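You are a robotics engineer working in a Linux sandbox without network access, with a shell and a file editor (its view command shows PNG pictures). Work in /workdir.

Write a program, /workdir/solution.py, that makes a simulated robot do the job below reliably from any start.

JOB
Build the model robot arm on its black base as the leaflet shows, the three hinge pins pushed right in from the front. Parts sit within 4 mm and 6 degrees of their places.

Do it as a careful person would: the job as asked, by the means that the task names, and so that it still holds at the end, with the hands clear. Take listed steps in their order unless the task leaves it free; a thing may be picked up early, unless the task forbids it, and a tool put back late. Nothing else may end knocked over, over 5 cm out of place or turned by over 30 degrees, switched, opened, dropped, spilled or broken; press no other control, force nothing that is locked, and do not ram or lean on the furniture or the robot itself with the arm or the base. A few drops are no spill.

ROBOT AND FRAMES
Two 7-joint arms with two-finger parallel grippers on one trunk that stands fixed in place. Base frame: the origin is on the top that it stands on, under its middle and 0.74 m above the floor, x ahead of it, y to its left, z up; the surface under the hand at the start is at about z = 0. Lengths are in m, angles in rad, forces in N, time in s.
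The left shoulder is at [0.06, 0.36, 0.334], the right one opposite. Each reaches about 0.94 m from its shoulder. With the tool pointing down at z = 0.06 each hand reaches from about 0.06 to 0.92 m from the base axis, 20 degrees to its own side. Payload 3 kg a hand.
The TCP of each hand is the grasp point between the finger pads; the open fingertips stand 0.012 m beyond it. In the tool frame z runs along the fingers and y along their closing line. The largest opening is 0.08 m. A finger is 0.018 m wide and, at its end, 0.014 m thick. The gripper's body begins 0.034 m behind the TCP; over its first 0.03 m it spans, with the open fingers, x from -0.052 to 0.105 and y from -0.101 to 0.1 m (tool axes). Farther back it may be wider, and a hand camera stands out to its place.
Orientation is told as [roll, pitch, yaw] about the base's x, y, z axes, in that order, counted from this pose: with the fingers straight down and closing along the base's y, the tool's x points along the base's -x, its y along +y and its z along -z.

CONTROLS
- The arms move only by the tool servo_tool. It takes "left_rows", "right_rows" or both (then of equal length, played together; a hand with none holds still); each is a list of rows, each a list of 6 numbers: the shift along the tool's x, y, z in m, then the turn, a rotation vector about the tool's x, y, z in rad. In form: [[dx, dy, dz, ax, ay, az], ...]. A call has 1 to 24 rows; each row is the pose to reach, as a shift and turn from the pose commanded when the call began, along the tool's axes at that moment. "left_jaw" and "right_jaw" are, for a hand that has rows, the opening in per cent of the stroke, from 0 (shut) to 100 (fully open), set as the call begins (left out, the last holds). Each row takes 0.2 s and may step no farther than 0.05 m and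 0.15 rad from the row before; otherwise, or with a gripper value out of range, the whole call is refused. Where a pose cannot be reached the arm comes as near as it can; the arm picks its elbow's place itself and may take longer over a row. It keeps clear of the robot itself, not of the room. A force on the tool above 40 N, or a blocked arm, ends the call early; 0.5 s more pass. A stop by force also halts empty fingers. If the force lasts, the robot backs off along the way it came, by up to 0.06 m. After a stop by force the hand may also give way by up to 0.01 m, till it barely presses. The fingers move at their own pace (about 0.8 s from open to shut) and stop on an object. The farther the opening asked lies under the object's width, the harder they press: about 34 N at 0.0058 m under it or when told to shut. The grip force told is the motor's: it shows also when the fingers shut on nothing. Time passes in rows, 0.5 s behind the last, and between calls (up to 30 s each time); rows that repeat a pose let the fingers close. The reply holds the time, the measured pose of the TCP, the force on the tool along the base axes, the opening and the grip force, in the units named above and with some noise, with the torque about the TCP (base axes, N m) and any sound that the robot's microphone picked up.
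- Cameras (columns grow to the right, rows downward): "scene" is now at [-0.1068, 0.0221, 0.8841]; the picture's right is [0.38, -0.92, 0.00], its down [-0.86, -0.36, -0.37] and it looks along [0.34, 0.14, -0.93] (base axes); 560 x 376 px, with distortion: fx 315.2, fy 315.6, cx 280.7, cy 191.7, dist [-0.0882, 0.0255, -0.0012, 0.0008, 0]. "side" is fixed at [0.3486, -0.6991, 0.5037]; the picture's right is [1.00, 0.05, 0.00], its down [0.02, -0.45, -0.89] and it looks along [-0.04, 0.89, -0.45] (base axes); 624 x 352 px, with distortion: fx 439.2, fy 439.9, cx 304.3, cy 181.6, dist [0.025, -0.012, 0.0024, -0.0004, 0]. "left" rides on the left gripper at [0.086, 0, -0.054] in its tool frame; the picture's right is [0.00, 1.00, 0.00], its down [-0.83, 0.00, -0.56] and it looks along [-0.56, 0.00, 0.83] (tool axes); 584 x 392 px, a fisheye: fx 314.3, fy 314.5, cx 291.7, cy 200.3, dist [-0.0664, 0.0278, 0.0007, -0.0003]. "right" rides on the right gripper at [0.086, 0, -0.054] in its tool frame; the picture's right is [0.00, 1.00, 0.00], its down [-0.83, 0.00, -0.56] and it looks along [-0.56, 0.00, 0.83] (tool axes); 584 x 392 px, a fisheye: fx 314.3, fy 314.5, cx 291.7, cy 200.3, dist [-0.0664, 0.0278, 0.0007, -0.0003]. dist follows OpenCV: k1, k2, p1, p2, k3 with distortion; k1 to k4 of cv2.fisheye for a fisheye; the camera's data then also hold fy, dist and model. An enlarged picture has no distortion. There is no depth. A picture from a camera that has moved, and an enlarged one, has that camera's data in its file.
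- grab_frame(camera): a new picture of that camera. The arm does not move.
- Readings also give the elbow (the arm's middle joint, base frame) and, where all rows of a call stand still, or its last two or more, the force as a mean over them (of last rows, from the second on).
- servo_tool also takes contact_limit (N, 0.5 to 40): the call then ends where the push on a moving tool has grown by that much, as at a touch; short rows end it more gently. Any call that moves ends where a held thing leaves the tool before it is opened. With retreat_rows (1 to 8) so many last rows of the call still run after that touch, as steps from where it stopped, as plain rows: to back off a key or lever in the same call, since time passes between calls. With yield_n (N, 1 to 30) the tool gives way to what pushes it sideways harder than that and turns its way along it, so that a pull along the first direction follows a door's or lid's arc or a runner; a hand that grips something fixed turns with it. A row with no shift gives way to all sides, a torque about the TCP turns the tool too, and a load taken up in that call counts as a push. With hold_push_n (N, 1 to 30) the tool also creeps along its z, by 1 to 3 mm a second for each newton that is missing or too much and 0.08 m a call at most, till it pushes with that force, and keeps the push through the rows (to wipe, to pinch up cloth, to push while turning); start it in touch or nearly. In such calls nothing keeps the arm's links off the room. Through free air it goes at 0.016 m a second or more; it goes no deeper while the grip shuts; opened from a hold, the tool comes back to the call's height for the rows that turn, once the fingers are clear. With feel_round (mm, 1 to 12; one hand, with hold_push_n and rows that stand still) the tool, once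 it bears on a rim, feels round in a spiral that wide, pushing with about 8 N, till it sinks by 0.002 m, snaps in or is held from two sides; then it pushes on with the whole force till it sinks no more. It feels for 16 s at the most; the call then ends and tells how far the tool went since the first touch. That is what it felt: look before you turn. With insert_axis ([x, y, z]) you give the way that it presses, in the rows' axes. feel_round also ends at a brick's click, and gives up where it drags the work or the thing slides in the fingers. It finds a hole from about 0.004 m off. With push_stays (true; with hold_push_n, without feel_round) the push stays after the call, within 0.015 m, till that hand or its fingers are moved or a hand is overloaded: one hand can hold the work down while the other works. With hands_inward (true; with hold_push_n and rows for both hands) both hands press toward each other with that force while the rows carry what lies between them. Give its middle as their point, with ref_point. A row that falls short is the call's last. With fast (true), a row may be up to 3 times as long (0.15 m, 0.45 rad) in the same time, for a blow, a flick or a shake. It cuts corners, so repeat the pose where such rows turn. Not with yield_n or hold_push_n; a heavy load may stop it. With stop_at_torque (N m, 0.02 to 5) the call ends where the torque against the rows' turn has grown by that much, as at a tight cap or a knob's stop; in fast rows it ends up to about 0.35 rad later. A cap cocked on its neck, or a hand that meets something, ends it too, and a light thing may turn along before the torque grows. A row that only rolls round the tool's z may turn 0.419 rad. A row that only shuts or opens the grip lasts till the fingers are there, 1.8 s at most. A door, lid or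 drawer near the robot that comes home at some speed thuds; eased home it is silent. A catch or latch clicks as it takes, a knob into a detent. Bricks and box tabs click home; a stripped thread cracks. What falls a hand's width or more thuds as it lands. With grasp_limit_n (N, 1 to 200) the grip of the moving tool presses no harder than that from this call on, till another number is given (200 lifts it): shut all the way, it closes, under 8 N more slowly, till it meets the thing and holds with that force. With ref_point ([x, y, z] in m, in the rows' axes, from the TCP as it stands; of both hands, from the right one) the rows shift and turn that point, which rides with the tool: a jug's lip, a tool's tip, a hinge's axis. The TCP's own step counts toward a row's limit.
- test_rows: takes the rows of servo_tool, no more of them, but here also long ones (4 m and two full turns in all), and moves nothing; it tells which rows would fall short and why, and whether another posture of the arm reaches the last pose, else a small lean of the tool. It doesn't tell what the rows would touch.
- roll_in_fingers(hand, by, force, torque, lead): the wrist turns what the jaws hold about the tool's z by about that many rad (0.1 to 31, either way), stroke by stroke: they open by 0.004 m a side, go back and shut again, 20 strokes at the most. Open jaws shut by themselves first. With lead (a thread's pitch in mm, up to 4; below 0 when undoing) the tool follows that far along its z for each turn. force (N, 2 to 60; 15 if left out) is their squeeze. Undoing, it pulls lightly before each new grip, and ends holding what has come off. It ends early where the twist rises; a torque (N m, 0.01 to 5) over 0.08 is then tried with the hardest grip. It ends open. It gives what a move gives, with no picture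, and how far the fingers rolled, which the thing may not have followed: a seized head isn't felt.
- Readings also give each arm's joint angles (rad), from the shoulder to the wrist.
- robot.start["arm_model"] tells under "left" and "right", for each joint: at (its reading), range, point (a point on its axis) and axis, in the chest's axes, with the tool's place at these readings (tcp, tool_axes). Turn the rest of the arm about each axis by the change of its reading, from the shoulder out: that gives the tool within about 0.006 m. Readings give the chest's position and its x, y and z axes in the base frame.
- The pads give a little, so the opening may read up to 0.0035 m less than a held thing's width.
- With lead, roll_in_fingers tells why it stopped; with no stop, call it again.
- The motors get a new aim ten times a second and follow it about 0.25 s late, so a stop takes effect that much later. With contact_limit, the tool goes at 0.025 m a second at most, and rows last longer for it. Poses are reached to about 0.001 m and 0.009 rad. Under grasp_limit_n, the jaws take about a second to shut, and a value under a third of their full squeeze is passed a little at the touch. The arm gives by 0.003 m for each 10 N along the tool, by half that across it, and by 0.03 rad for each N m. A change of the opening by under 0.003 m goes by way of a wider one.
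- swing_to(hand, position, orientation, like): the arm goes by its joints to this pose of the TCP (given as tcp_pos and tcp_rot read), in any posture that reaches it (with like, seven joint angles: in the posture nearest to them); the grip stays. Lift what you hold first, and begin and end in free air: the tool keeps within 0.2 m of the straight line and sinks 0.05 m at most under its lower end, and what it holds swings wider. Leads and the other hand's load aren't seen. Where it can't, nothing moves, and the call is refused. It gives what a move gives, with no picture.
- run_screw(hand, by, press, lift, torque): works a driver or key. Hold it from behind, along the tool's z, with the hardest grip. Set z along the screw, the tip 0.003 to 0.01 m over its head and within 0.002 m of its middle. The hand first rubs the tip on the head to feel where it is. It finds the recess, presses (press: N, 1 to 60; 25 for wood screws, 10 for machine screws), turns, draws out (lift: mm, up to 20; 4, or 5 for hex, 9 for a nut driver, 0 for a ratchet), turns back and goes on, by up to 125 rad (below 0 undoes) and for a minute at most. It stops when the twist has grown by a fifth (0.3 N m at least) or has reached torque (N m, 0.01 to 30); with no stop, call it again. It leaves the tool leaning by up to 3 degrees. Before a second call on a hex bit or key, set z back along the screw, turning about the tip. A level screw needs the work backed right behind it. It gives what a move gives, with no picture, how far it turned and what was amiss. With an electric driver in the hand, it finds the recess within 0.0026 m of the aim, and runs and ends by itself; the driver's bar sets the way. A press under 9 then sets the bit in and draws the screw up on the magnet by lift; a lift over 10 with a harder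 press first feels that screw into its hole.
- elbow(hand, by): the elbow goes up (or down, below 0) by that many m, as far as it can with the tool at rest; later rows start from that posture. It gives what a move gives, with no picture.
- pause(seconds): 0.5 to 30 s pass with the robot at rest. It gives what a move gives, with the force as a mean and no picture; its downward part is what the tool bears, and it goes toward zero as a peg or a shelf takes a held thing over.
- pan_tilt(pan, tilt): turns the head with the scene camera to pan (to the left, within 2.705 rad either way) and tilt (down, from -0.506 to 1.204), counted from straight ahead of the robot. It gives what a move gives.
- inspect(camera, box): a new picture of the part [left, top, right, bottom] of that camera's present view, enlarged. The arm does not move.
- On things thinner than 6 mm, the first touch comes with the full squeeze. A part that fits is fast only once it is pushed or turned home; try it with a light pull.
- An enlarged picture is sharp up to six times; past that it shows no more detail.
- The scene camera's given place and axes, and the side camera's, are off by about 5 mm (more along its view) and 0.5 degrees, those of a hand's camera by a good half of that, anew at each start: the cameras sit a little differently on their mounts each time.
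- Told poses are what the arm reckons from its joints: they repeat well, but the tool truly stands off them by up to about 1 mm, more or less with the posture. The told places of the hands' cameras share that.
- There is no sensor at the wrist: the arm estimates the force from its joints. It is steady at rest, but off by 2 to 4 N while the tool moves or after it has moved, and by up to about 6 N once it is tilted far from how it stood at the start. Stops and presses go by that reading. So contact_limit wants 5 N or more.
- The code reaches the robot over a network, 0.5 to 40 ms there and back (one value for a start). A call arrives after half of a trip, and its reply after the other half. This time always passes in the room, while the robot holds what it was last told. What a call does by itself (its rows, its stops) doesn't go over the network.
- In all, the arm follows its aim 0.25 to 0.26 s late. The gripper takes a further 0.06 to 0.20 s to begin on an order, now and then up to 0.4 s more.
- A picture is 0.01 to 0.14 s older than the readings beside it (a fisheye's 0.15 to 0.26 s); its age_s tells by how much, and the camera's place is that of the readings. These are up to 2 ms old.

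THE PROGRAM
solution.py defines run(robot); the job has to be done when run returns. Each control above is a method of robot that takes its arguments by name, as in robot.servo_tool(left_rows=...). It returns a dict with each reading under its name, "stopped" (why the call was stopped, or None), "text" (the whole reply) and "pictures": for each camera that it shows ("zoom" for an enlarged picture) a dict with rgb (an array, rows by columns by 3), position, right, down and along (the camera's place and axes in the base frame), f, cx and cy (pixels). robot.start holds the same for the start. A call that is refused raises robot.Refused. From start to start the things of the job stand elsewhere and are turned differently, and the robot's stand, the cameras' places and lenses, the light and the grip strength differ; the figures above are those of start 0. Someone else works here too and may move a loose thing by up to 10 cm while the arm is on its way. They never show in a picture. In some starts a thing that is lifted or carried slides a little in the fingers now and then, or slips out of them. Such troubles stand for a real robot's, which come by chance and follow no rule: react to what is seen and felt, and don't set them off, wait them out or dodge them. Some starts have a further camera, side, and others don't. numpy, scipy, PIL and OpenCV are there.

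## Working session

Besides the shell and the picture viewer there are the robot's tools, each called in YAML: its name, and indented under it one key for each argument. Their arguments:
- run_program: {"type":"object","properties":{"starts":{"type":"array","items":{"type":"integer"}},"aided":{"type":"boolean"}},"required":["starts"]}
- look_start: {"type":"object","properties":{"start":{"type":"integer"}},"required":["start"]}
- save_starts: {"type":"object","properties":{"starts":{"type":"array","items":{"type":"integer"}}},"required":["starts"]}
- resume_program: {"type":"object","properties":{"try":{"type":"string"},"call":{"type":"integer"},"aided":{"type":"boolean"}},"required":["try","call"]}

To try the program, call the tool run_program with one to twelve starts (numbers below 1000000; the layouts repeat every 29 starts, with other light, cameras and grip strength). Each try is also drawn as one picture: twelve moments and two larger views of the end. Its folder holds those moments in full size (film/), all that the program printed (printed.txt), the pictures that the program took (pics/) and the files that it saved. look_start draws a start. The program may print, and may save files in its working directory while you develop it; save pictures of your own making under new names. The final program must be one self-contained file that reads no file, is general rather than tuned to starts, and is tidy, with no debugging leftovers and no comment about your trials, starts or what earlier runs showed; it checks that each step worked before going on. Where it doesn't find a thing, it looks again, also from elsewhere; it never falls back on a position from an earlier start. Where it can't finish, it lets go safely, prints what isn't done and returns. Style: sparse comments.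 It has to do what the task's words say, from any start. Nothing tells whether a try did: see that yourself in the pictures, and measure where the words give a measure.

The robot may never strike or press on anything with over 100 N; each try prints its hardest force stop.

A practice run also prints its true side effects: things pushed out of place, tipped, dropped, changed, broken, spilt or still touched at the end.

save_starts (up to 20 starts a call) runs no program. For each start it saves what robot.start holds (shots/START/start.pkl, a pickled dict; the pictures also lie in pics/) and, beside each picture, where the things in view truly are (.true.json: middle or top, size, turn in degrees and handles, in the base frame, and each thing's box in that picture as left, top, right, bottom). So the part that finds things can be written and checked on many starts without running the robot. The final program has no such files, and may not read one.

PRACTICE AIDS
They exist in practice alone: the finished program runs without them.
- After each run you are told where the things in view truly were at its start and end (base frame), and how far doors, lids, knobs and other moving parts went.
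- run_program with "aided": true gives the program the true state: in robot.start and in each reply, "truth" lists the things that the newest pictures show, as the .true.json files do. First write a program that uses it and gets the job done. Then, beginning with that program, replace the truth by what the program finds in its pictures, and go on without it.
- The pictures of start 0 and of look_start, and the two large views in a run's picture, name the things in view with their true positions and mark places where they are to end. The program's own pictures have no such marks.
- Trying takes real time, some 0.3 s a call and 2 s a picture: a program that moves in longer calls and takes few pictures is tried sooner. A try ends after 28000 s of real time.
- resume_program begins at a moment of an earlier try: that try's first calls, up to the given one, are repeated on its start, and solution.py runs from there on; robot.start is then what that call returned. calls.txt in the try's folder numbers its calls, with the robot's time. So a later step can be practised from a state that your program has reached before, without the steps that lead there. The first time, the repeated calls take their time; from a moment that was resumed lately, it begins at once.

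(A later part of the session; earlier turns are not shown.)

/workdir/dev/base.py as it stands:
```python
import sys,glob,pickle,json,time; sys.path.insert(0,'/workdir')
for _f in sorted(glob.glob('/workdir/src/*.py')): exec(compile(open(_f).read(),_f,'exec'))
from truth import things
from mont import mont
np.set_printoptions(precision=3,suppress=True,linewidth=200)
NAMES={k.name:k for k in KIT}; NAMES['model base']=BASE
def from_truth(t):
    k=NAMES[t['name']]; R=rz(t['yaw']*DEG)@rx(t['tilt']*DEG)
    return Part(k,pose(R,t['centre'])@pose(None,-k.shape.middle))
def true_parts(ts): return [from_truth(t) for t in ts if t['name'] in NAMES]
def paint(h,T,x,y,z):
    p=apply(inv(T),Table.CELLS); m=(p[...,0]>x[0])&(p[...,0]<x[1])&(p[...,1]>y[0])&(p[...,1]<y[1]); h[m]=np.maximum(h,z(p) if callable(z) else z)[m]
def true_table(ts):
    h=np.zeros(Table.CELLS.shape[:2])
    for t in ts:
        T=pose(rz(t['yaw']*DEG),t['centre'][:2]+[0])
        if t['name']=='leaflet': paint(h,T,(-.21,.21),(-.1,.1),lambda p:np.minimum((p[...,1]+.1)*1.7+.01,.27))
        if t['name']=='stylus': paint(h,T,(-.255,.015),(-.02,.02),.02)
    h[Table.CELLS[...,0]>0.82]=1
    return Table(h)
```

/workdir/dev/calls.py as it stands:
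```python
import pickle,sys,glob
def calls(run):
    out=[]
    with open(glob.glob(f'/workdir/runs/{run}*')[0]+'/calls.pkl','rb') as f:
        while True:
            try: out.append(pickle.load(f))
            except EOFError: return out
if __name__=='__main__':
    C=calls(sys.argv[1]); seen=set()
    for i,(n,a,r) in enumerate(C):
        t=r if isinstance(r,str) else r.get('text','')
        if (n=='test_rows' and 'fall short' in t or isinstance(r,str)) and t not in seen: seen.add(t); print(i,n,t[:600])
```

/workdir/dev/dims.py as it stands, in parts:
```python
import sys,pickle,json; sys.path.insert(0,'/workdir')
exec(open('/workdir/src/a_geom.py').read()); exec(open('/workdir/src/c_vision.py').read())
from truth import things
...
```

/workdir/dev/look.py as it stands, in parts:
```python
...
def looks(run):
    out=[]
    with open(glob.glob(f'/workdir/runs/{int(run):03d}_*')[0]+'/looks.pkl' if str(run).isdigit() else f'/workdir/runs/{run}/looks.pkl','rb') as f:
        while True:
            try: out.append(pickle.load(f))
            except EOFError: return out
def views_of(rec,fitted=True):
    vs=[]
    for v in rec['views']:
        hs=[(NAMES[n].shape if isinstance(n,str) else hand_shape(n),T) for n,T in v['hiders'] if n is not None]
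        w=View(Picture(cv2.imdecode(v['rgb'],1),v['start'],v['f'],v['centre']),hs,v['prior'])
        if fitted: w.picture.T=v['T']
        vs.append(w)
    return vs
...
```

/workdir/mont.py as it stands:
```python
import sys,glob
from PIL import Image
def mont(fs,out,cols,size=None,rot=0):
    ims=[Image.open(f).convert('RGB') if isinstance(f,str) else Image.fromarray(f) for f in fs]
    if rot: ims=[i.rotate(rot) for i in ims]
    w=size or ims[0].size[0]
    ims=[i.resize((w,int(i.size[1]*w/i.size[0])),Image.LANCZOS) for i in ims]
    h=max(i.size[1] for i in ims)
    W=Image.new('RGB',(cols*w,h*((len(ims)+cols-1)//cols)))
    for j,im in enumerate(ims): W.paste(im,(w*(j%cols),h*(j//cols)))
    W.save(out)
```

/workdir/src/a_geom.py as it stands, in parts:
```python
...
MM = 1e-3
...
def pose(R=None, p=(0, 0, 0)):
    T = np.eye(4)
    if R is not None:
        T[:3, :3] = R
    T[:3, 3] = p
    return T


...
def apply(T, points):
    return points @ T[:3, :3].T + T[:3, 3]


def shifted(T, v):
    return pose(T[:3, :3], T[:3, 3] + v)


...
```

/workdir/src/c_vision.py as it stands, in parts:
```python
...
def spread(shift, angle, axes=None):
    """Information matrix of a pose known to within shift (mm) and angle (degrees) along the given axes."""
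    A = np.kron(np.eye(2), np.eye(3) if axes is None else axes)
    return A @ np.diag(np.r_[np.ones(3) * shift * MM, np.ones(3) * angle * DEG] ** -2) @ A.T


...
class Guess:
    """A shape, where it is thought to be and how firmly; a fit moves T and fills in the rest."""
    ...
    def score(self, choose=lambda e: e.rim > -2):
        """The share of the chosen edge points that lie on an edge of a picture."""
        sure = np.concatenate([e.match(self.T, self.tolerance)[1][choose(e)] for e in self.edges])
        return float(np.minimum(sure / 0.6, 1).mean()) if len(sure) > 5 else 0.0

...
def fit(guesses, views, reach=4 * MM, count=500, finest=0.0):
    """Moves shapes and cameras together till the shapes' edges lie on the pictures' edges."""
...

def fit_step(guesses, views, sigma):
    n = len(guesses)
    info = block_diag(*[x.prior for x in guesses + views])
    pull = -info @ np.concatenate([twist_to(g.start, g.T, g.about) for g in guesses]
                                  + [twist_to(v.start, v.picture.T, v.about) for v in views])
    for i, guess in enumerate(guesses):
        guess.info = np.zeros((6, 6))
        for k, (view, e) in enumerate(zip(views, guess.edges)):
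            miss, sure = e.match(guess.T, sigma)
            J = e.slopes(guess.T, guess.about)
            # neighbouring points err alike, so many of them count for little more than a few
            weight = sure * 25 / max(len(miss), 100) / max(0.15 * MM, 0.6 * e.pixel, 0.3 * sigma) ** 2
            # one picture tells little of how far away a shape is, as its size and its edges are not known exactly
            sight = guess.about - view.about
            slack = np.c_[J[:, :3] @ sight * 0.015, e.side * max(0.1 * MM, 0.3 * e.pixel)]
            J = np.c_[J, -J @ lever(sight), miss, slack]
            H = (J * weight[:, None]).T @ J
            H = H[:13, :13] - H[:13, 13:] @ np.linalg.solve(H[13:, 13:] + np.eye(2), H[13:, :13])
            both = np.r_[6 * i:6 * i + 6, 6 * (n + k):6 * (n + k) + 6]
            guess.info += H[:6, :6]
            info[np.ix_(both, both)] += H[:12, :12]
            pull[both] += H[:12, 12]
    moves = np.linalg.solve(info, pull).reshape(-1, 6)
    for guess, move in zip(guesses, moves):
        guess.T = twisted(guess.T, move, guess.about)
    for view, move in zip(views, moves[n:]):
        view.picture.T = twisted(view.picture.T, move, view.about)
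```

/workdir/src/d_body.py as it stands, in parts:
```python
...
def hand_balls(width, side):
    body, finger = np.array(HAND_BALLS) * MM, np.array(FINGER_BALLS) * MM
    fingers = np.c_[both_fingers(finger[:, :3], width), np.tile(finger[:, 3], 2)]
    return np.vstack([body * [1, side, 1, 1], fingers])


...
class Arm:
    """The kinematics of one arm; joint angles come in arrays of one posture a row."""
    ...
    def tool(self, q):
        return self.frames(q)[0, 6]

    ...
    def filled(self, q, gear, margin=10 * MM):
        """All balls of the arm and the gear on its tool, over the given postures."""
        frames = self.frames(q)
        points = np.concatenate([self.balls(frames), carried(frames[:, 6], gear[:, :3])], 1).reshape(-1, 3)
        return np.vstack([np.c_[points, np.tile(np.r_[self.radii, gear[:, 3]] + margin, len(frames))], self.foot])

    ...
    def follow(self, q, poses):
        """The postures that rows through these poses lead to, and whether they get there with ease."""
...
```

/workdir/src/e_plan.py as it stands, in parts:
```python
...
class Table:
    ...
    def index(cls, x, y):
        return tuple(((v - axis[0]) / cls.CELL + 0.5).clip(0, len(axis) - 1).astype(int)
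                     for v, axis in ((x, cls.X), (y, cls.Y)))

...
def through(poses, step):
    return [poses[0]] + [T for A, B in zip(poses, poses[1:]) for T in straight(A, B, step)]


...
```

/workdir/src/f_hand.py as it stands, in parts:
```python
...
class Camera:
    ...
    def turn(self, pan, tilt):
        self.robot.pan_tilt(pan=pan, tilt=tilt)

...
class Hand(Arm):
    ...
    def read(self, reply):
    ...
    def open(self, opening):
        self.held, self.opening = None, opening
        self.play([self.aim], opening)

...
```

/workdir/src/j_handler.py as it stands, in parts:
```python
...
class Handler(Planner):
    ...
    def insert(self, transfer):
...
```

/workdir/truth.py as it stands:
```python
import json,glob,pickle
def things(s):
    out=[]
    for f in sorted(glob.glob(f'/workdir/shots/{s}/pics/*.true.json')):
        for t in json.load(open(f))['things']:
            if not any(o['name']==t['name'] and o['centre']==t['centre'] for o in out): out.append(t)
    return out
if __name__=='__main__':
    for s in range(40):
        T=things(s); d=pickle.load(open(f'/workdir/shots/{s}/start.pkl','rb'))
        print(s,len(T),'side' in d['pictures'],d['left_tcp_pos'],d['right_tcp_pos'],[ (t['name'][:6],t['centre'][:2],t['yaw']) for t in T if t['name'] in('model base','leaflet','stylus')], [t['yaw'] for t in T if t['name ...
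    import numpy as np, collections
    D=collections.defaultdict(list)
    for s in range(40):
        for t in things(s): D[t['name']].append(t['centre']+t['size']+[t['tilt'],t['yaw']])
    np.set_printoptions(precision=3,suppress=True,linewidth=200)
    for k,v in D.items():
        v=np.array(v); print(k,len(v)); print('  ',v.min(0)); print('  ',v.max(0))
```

```bash
cd /workdir; export OMP_NUM_THREADS=1 OPENBLAS_NUM_THREADS=1; python - <<'EOF'
import sys; sys.path.insert(0,'dev')
from calls import calls
C=calls('026_start1')
import collections
print(collections.Counter(c[0] for c in C))
for i,(n,a,r) in enumerate(C):
    if n=='inspect' and i>250:
        print(i,a,[k for k in r]); 
        for t in r['truth']: print(t)
        break
EOF
head -5 runs/026_start2/calls.txt; tail -3 runs/026_start2/calls.txt
```

```text
Counter({'servo_tool': 324, 'inspect': 245, 'swing_to': 79, 'pause': 67, 'test_rows': 19, 'grab_frame': 3, 'start': 1, 'pan_tilt': 1})
253 {'camera': 'left', 'box': [147.284196476161, 1.5, 409.853798999211, 391.5]} ['stopped', 'text', '1.13 times; it has an f, cx and cy of its own', 'truth', 'pictures']
{'name': 'model base', 'centre': [0.326, -0.006, 0.032], 'size': [0.132, 0.1, 0.064], 'yaw': -173.0, 'tilt': 0, 'foot_top_z': [0.0, 0.064]}
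{'name': 'dial ring', 'centre': [0.319, -0.006, 0.041], 'size': [0.059, 0.059, 0.01], 'yaw': 7.0, 'tilt': 0, 'foot_top_z': [0.036, 0.046]}
{'name': 'turret', 'centre': [0.32, -0.007, 0.081], 'size': [0.062, 0.062, 0.07], 'yaw': 7.0, 'tilt': 0, 'foot_top_z': [0.046, 0.116]}
{'name': 'lower arm', 'centre': [0.32, -0.006, 0.127], 'size': [0.036, 0.02, 0.11], 'yaw': -173.0, 'tilt': 0, 'foot_top_z': [0.072, 0.182]}
{'name': 'elbow housing', 'centre': [0.297, -0.008, 0.273], 'size': [0.094, 0.04, 0.09], 'yaw': 6.0, 'tilt': 1, 'foot_top_z': [0.228, 0.319]}
{'name': 'forearm', 'centre': [0.158, 0.042, 0.016], 'size': [0.106, 0.032, 0.032], 'yaw': 73.0, 'tilt': 0, 'foot_top_z': [0.0, 0.032]}
{'name': 'wrist housing', 'centre': [0.22, -0.312, 0.018], 'size': [0.072, 0.04, 0.036], 'yaw': -133.0, 'tilt': 0, 'foot_top_z': [0.0, 0.036]}
{'name': 'hinge pin', 'centre': [0.319, -0.002, 0.095], 'size': [0.018, 0.018, 0.056], 'yaw': -173.0, 'tilt': 90, 'foot_top_z': [0.083, 0.108]}
{'name': 'hinge pin', 'centre': [0.301, -0.191, 0.014], 'size': [0.018, 0.018, 0.056], 'yaw': -85.0, 'tilt': 90, 'foot_top_z': [0.004, 0.024]}
{'name': 'hinge pin', 'centre': [0.305, -0.24, 0.014], 'size': [0.018, 0.018, 0.056], 'yaw': -85.0, 'tilt': 90, 'foot_top_z': [0.004, 0.024]}
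{'name': 'axis motor', 'centre': [0.268, 0.104, 0.02], 'size': [0.028, 0.028, 0.04], 'yaw': 132.0, 'tilt': 0, 'foot_top_z': [0.0, 0.04]}
{'name': 'axis motor', 'centre': [0.493, -0.428, 0.02], 'size': [0.028, 0.028, 0.04], 'yaw': -30.0, 'tilt': 0, 'foot_top_z': [0.0, 0.04]}
{'name': 'axis motor', 'centre': [0.256, -0.406, 0.02], 'size': [0.028, 0.028, 0.04], 'yaw': -72.0, 'tilt': 0, 'foot_top_z': [0.0, 0.04]}
{'name': 'tool flange', 'centre': [0.401, -0.116, 0.018], 'size': [0.03, 0.03, 0.036], 'yaw': 141.0, 'tilt': 0, 'foot_top_z': [0.0, 0.036]}
{'name': 'stylus', 'centre': [0.425, -0.423, 0.046], 'size': [0.014, 0.014, 0.084], 'yaw': -82.0, 'tilt': 0, 'foot_top_z': [0.004, 0.088]}
{'name': 'leaflet', 'centre': [0.605, -0.114, 0.133], 'size': [0.42, 0.193, 0.265], 'yaw': -101.0, 'tilt': 0, 'foot_top_z': [0.0, 0.265]}
1 1.6 s servo_tool
2 2.9 s servo_tool
3 4.8 s swing_to
4 7.0 s swing_to
5 8.1 s pan_tilt
373 464.4 s swing_to
374 471.6 s swing_to
375 474.6 s swing_to
```

```bash
cd /workdir; export OMP_NUM_THREADS=1 OPENBLAS_NUM_THREADS=1; cat > /tmp/a.py <<'EOF'
import sys; sys.argv=['x']
exec(open('/workdir/dev/base.py').read()); sys.path.insert(0,'/workdir/dev')
from calls import calls
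C=calls('026_start2'); st=C[0][2]
L,R=Arm(st,'left'),Arm(st,'right')
r=[c[2] for c in C[:343] if isinstance(c[2],dict) and 'left_joint angles' in c[2]][-1]
ql,qr=np.array(r['left_joint angles']),np.array(r['right_joint angles']); print(ql,qr)
T=R.tool(qr); rows=np.array(C[343][1]['right_rows']); P=[T@pose(turn(w[3:]),w[:3]) for w in rows]
tr,ok=R.follow(qr,through([T]+P,10*MM)); 
A=L.filled(ql,hand_balls(r['left_grip_width'],L.side),0); own=np.r_[L.owner,[7]*60]
for q in tr[0][::2]:
    B=R.filled(q,hand_balls(.028,R.side),0); D=np.linalg.norm(A[:,None,:3]-B[None,:,:3],axis=2)-A[:,None,3]-B[None,:,3]; i,j=np.unravel_index(D.argmin(),D.shape); print(round(D.min()*1e3),i,own[i],j,own[j],R.tool(q)[:3,3])
print(L.tool(ql)[:3,3])
EOF
python /tmp/a.py; cat dev/x_self.py | head -40
```

```text
[-0.014  0.     0.215  2.101 -0.002  1.641  0.002] [ 1.796  0.716 -0.531  1.955 -0.506  0.593  1.977]
20 6 1 30 5 [0.29  0.214 0.066]
29 6 1 30 5 [0.3   0.212 0.065]
47 6 1 30 5 [0.319 0.208 0.062]
60 6 1 30 5 [0.329 0.207 0.053]
55 6 1 30 5 [0.324 0.208 0.052]
39 6 1 30 5 [0.313 0.209 0.068]
23 6 1 30 5 [0.303 0.211 0.083]
8 6 1 30 5 [0.292 0.213 0.098]
[0.463 0.278 0.307]
def run(robot):
    job = Job(robot); rng = np.random.default_rng(int(robot.start["left_tcp_pos"][0]*1e4))
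    job.table = Table(np.where(Table.CELLS[..., 0] > 0.33, 0.28, 0.1)); job.parts=[Part(RING,pose(None,(2,2,0)))]
    free = Obstacles(None, placed(job.parts))
    out = []
    for setup in range(8):
        for hand in job.hands:
            for _ in range(200):
                q = PARKED + rng.normal(0, 1, 7) * [0.8, 0.25, 0.5, 0.3, 0.4, 0.3, 1.2]
                q[5] = q[1]*0 + rng.uniform(0.7, 1.8)
                if hand.slack(q) > 0.2 and job.space(hand).room(q, hand.gear).min() > 10 * MM and hand.tool(q)[2,3]>0.33 and hand.tool(q)[0,3]<0.55:
                    try: job.travel(hand, q)
                    except Mishap as e: note(e)
                    break
        for hand in job.hands:
            other = job.other(hand)
            space = Space(hand, free, other.filled(other.q, other.gear)); space.shy = 0
            n = 0
            for _ in range(600):
                c = [hand.shoulder, other.shoulder, np.zeros(3), other.shoulder][rng.integers(4)]
                a = rng.uniform(-1.7, 1.7); r = rng.uniform(0.05, 0.14)
                T = pose(turn(rng.normal(0, 0.4, 3)) @ rz(rng.uniform(-3.1, 3.1)) @ FINGERS_DOWN, (c[0] + r * np.cos(a), c[1] + r * np.sin(a), rng.uniform(0.01, 0.16)))
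                V = shifted(T, [rng.uniform(.1,.2)*np.cos(a), rng.uniform(.1,.2)*np.sin(a), rng.uniform(0,.15)])
                first = straight(hand.T, V, 20 * MM); poses = first + straight(V, T, 5 * MM)
                trail = hand.follow(hand.q, poses)[0][0]
                room = space.room(trail, hand.gear).min(1)
                k = np.argmax(room < 39 * MM)
                if room[-1] > -5 * MM or k <= len(first): continue
                poses = poses[:k + 20]
                if not hand.follow(hand.q, poses)[1][0]: continue
                rows = [V] + poses[k - 1:]
                steps = inv(hand.T) @ np.array(rows)
                try: r = robot.test_rows(**{hand.name + "_rows": np.c_[steps[:, :3, 3], rotvec(steps[:, :3, :3])].tolist()})
                except robot.Refused as e: note(e); continue
                out.append(dict(hand=hand.name, other=other.q, trail=trail[k - 1:k + 20], text=r["text"]))
                n += 1
                if n >= 22: break
            pickle.dump(out, open("self.pkl", "wb")); note(setup, hand.name, n)
```

```bash
cd /workdir; export OMP_NUM_THREADS=1 OPENBLAS_NUM_THREADS=1; cat > dev/acc.py <<'EOF'
"""accuracy of align looks against the truth"""
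import sys; RUNS=sys.argv[1:]; sys.argv=['x']
exec(open('/workdir/dev/look.py').read()); sys.path.insert(0,'/workdir/dev')
from calls import calls
def note(*a): pass
def records(run):
    T={round(c[2]['pictures']['zoom']['f'],3):c[2].get('truth') for c in calls(run) if c[0]=='inspect' and not isinstance(c[2],str)}
    K=[(c[2]['pictures']['zoom'],c[2].get('truth')) for c in calls(run) if c[0]=='inspect']; k=0; out=[]
    for i,r in enumerate(looks(run)):
        tr=[]
        for v in r['views']:
            for j in list(range(k,len(K)))+list(range(k)):
                z=K[j][0]
                if z['f']==v['f'] and z['cx']==v['centre'][0] and np.linalg.norm(z['position']-v['start'][:3,3])<.012: tr+=K[j][1] or []; k=j; break
        r['truth']=tr; r['i']=i; r['run']=run; out.append(r)
    return out
def true_middle(r,name,T):
    m=apply(T,NAMES[name].shape.middle); c=[np.array(t['centre']) for t in r['truth'] if t['name'].endswith(name)]
    return min(c,key=lambda c:np.linalg.norm(c-m))-m if c else None
def rel_err(r,Ts):
    e=[true_middle(r,g[0],T) for g,T in zip(r['guesses'],Ts)]
    return None if any(x is None for x in e) else (e[0]-e[1])*1e3
R=[r for run in RUNS for r in records(run)]
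EOF
cat > /tmp/a.py <<'EOF'
exec(open('/workdir/dev/acc.py').read())
import re
src=open('/workdir/src/c_vision.py').read(); fs=src[src.index('def fit_step'):]
A=[r for r in R if r['tag'].startswith('align') and len(r['guesses'])==2 and not (r['run']=='026_start1' and r['i']>47)]
print('obs cam shifts', np.array([np.linalg.norm(true_middle(r,r['guesses'][1][0],r['guesses'][1][2]))*1e3 for r in A]).round(1))
for sl,dil in ((0.015,.1),(0.005,.15),(0.002,.2)):
  exec(fs.replace('0.015',str(sl)).replace('max(0.1 * MM',f'max({dil} * MM'))
  for oc in ((0.8,.12),(1.5,.2),(3,.3)):
    E=[];S=[]
    for r in A:
        vs=views_of(r,False); vs[1].prior=spread(*oc)
        gs=[]
        for g in r['guesses']:
            T=shifted(g[1],true_middle(r,g[0],g[1])) if g[0]=='elbow housing' and r['run']=='026_start1' and g is r['guesses'][0] else g[1]
            gs.append(Guess(NAMES[g[0]].shape,T,g[3],g[4]))
        fit(gs,vs,4*MM); E.append(rel_err(r,[g.T for g in gs])); S.append([g.score() for g in gs])
    E=np.array(E); print(sl,oc,'rms',np.sqrt((E**2).mean(0)),'max',abs(E).max(0),'score',np.mean(S,0),np.min(S,0))
EOF
python /tmp/a.py 026_start1 026_start2
```

```text
obs cam shifts [1.6 1.6 1.5 1.9 1.8 1.6 2.1 3.7 3.8 0.5 1.2 1.6 1.5 1.8 1.6 0.6 1.2 0.7 1.2 0.7 1.3 1.7 1.8 1.8 0.7 0.6 0.9 1.7 1.4 1.4 1.6 1.7 1.9 1.2 1.4 2.1 2.  1.8 0.5 0.8 0.8 0.8 1.4 2.4 1.3 1.3]
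0.015 (0.8, 0.12) rms [1.677 0.706 0.831] max [4.56  1.502 2.048] score [0.862 0.89 ] [0.587 0.772]
0.015 (1.5, 0.2) rms [1.505 0.767 0.776] max [4.067 2.415 2.126] score [0.853 0.891] [0.    0.784]
0.015 (3, 0.3) rms [1.273 0.746 0.642] max [3.644 2.31  1.831] score [0.884 0.893] [0.61  0.784]
0.005 (0.8, 0.12) rms [0.878 0.771 0.577] max [3.667 2.268 1.841] score [0.875 0.914] [0.    0.788]
0.005 (1.5, 0.2) rms [0.85  0.708 0.527] max [3.665 2.218 1.582] score [0.887 0.911] [0.    0.765]
0.005 (3, 0.3) rms [0.854 0.7   0.534] max [3.724 2.298 1.502] score [0.908 0.911] [0.651 0.768]
0.002 (0.8, 0.12) rms [0.834 0.76  0.564] max [3.73  2.359 1.867] score [0.904 0.912] [0.547 0.778]
0.002 (1.5, 0.2) rms [0.84  0.767 0.57 ] max [3.725 2.231 1.835] score [0.903 0.914] [0.546 0.77 ]
0.002 (3, 0.3) rms [0.836 0.845 0.595] max [3.754 2.327 1.805] score [0.899 0.912] [0.546 0.764]
```

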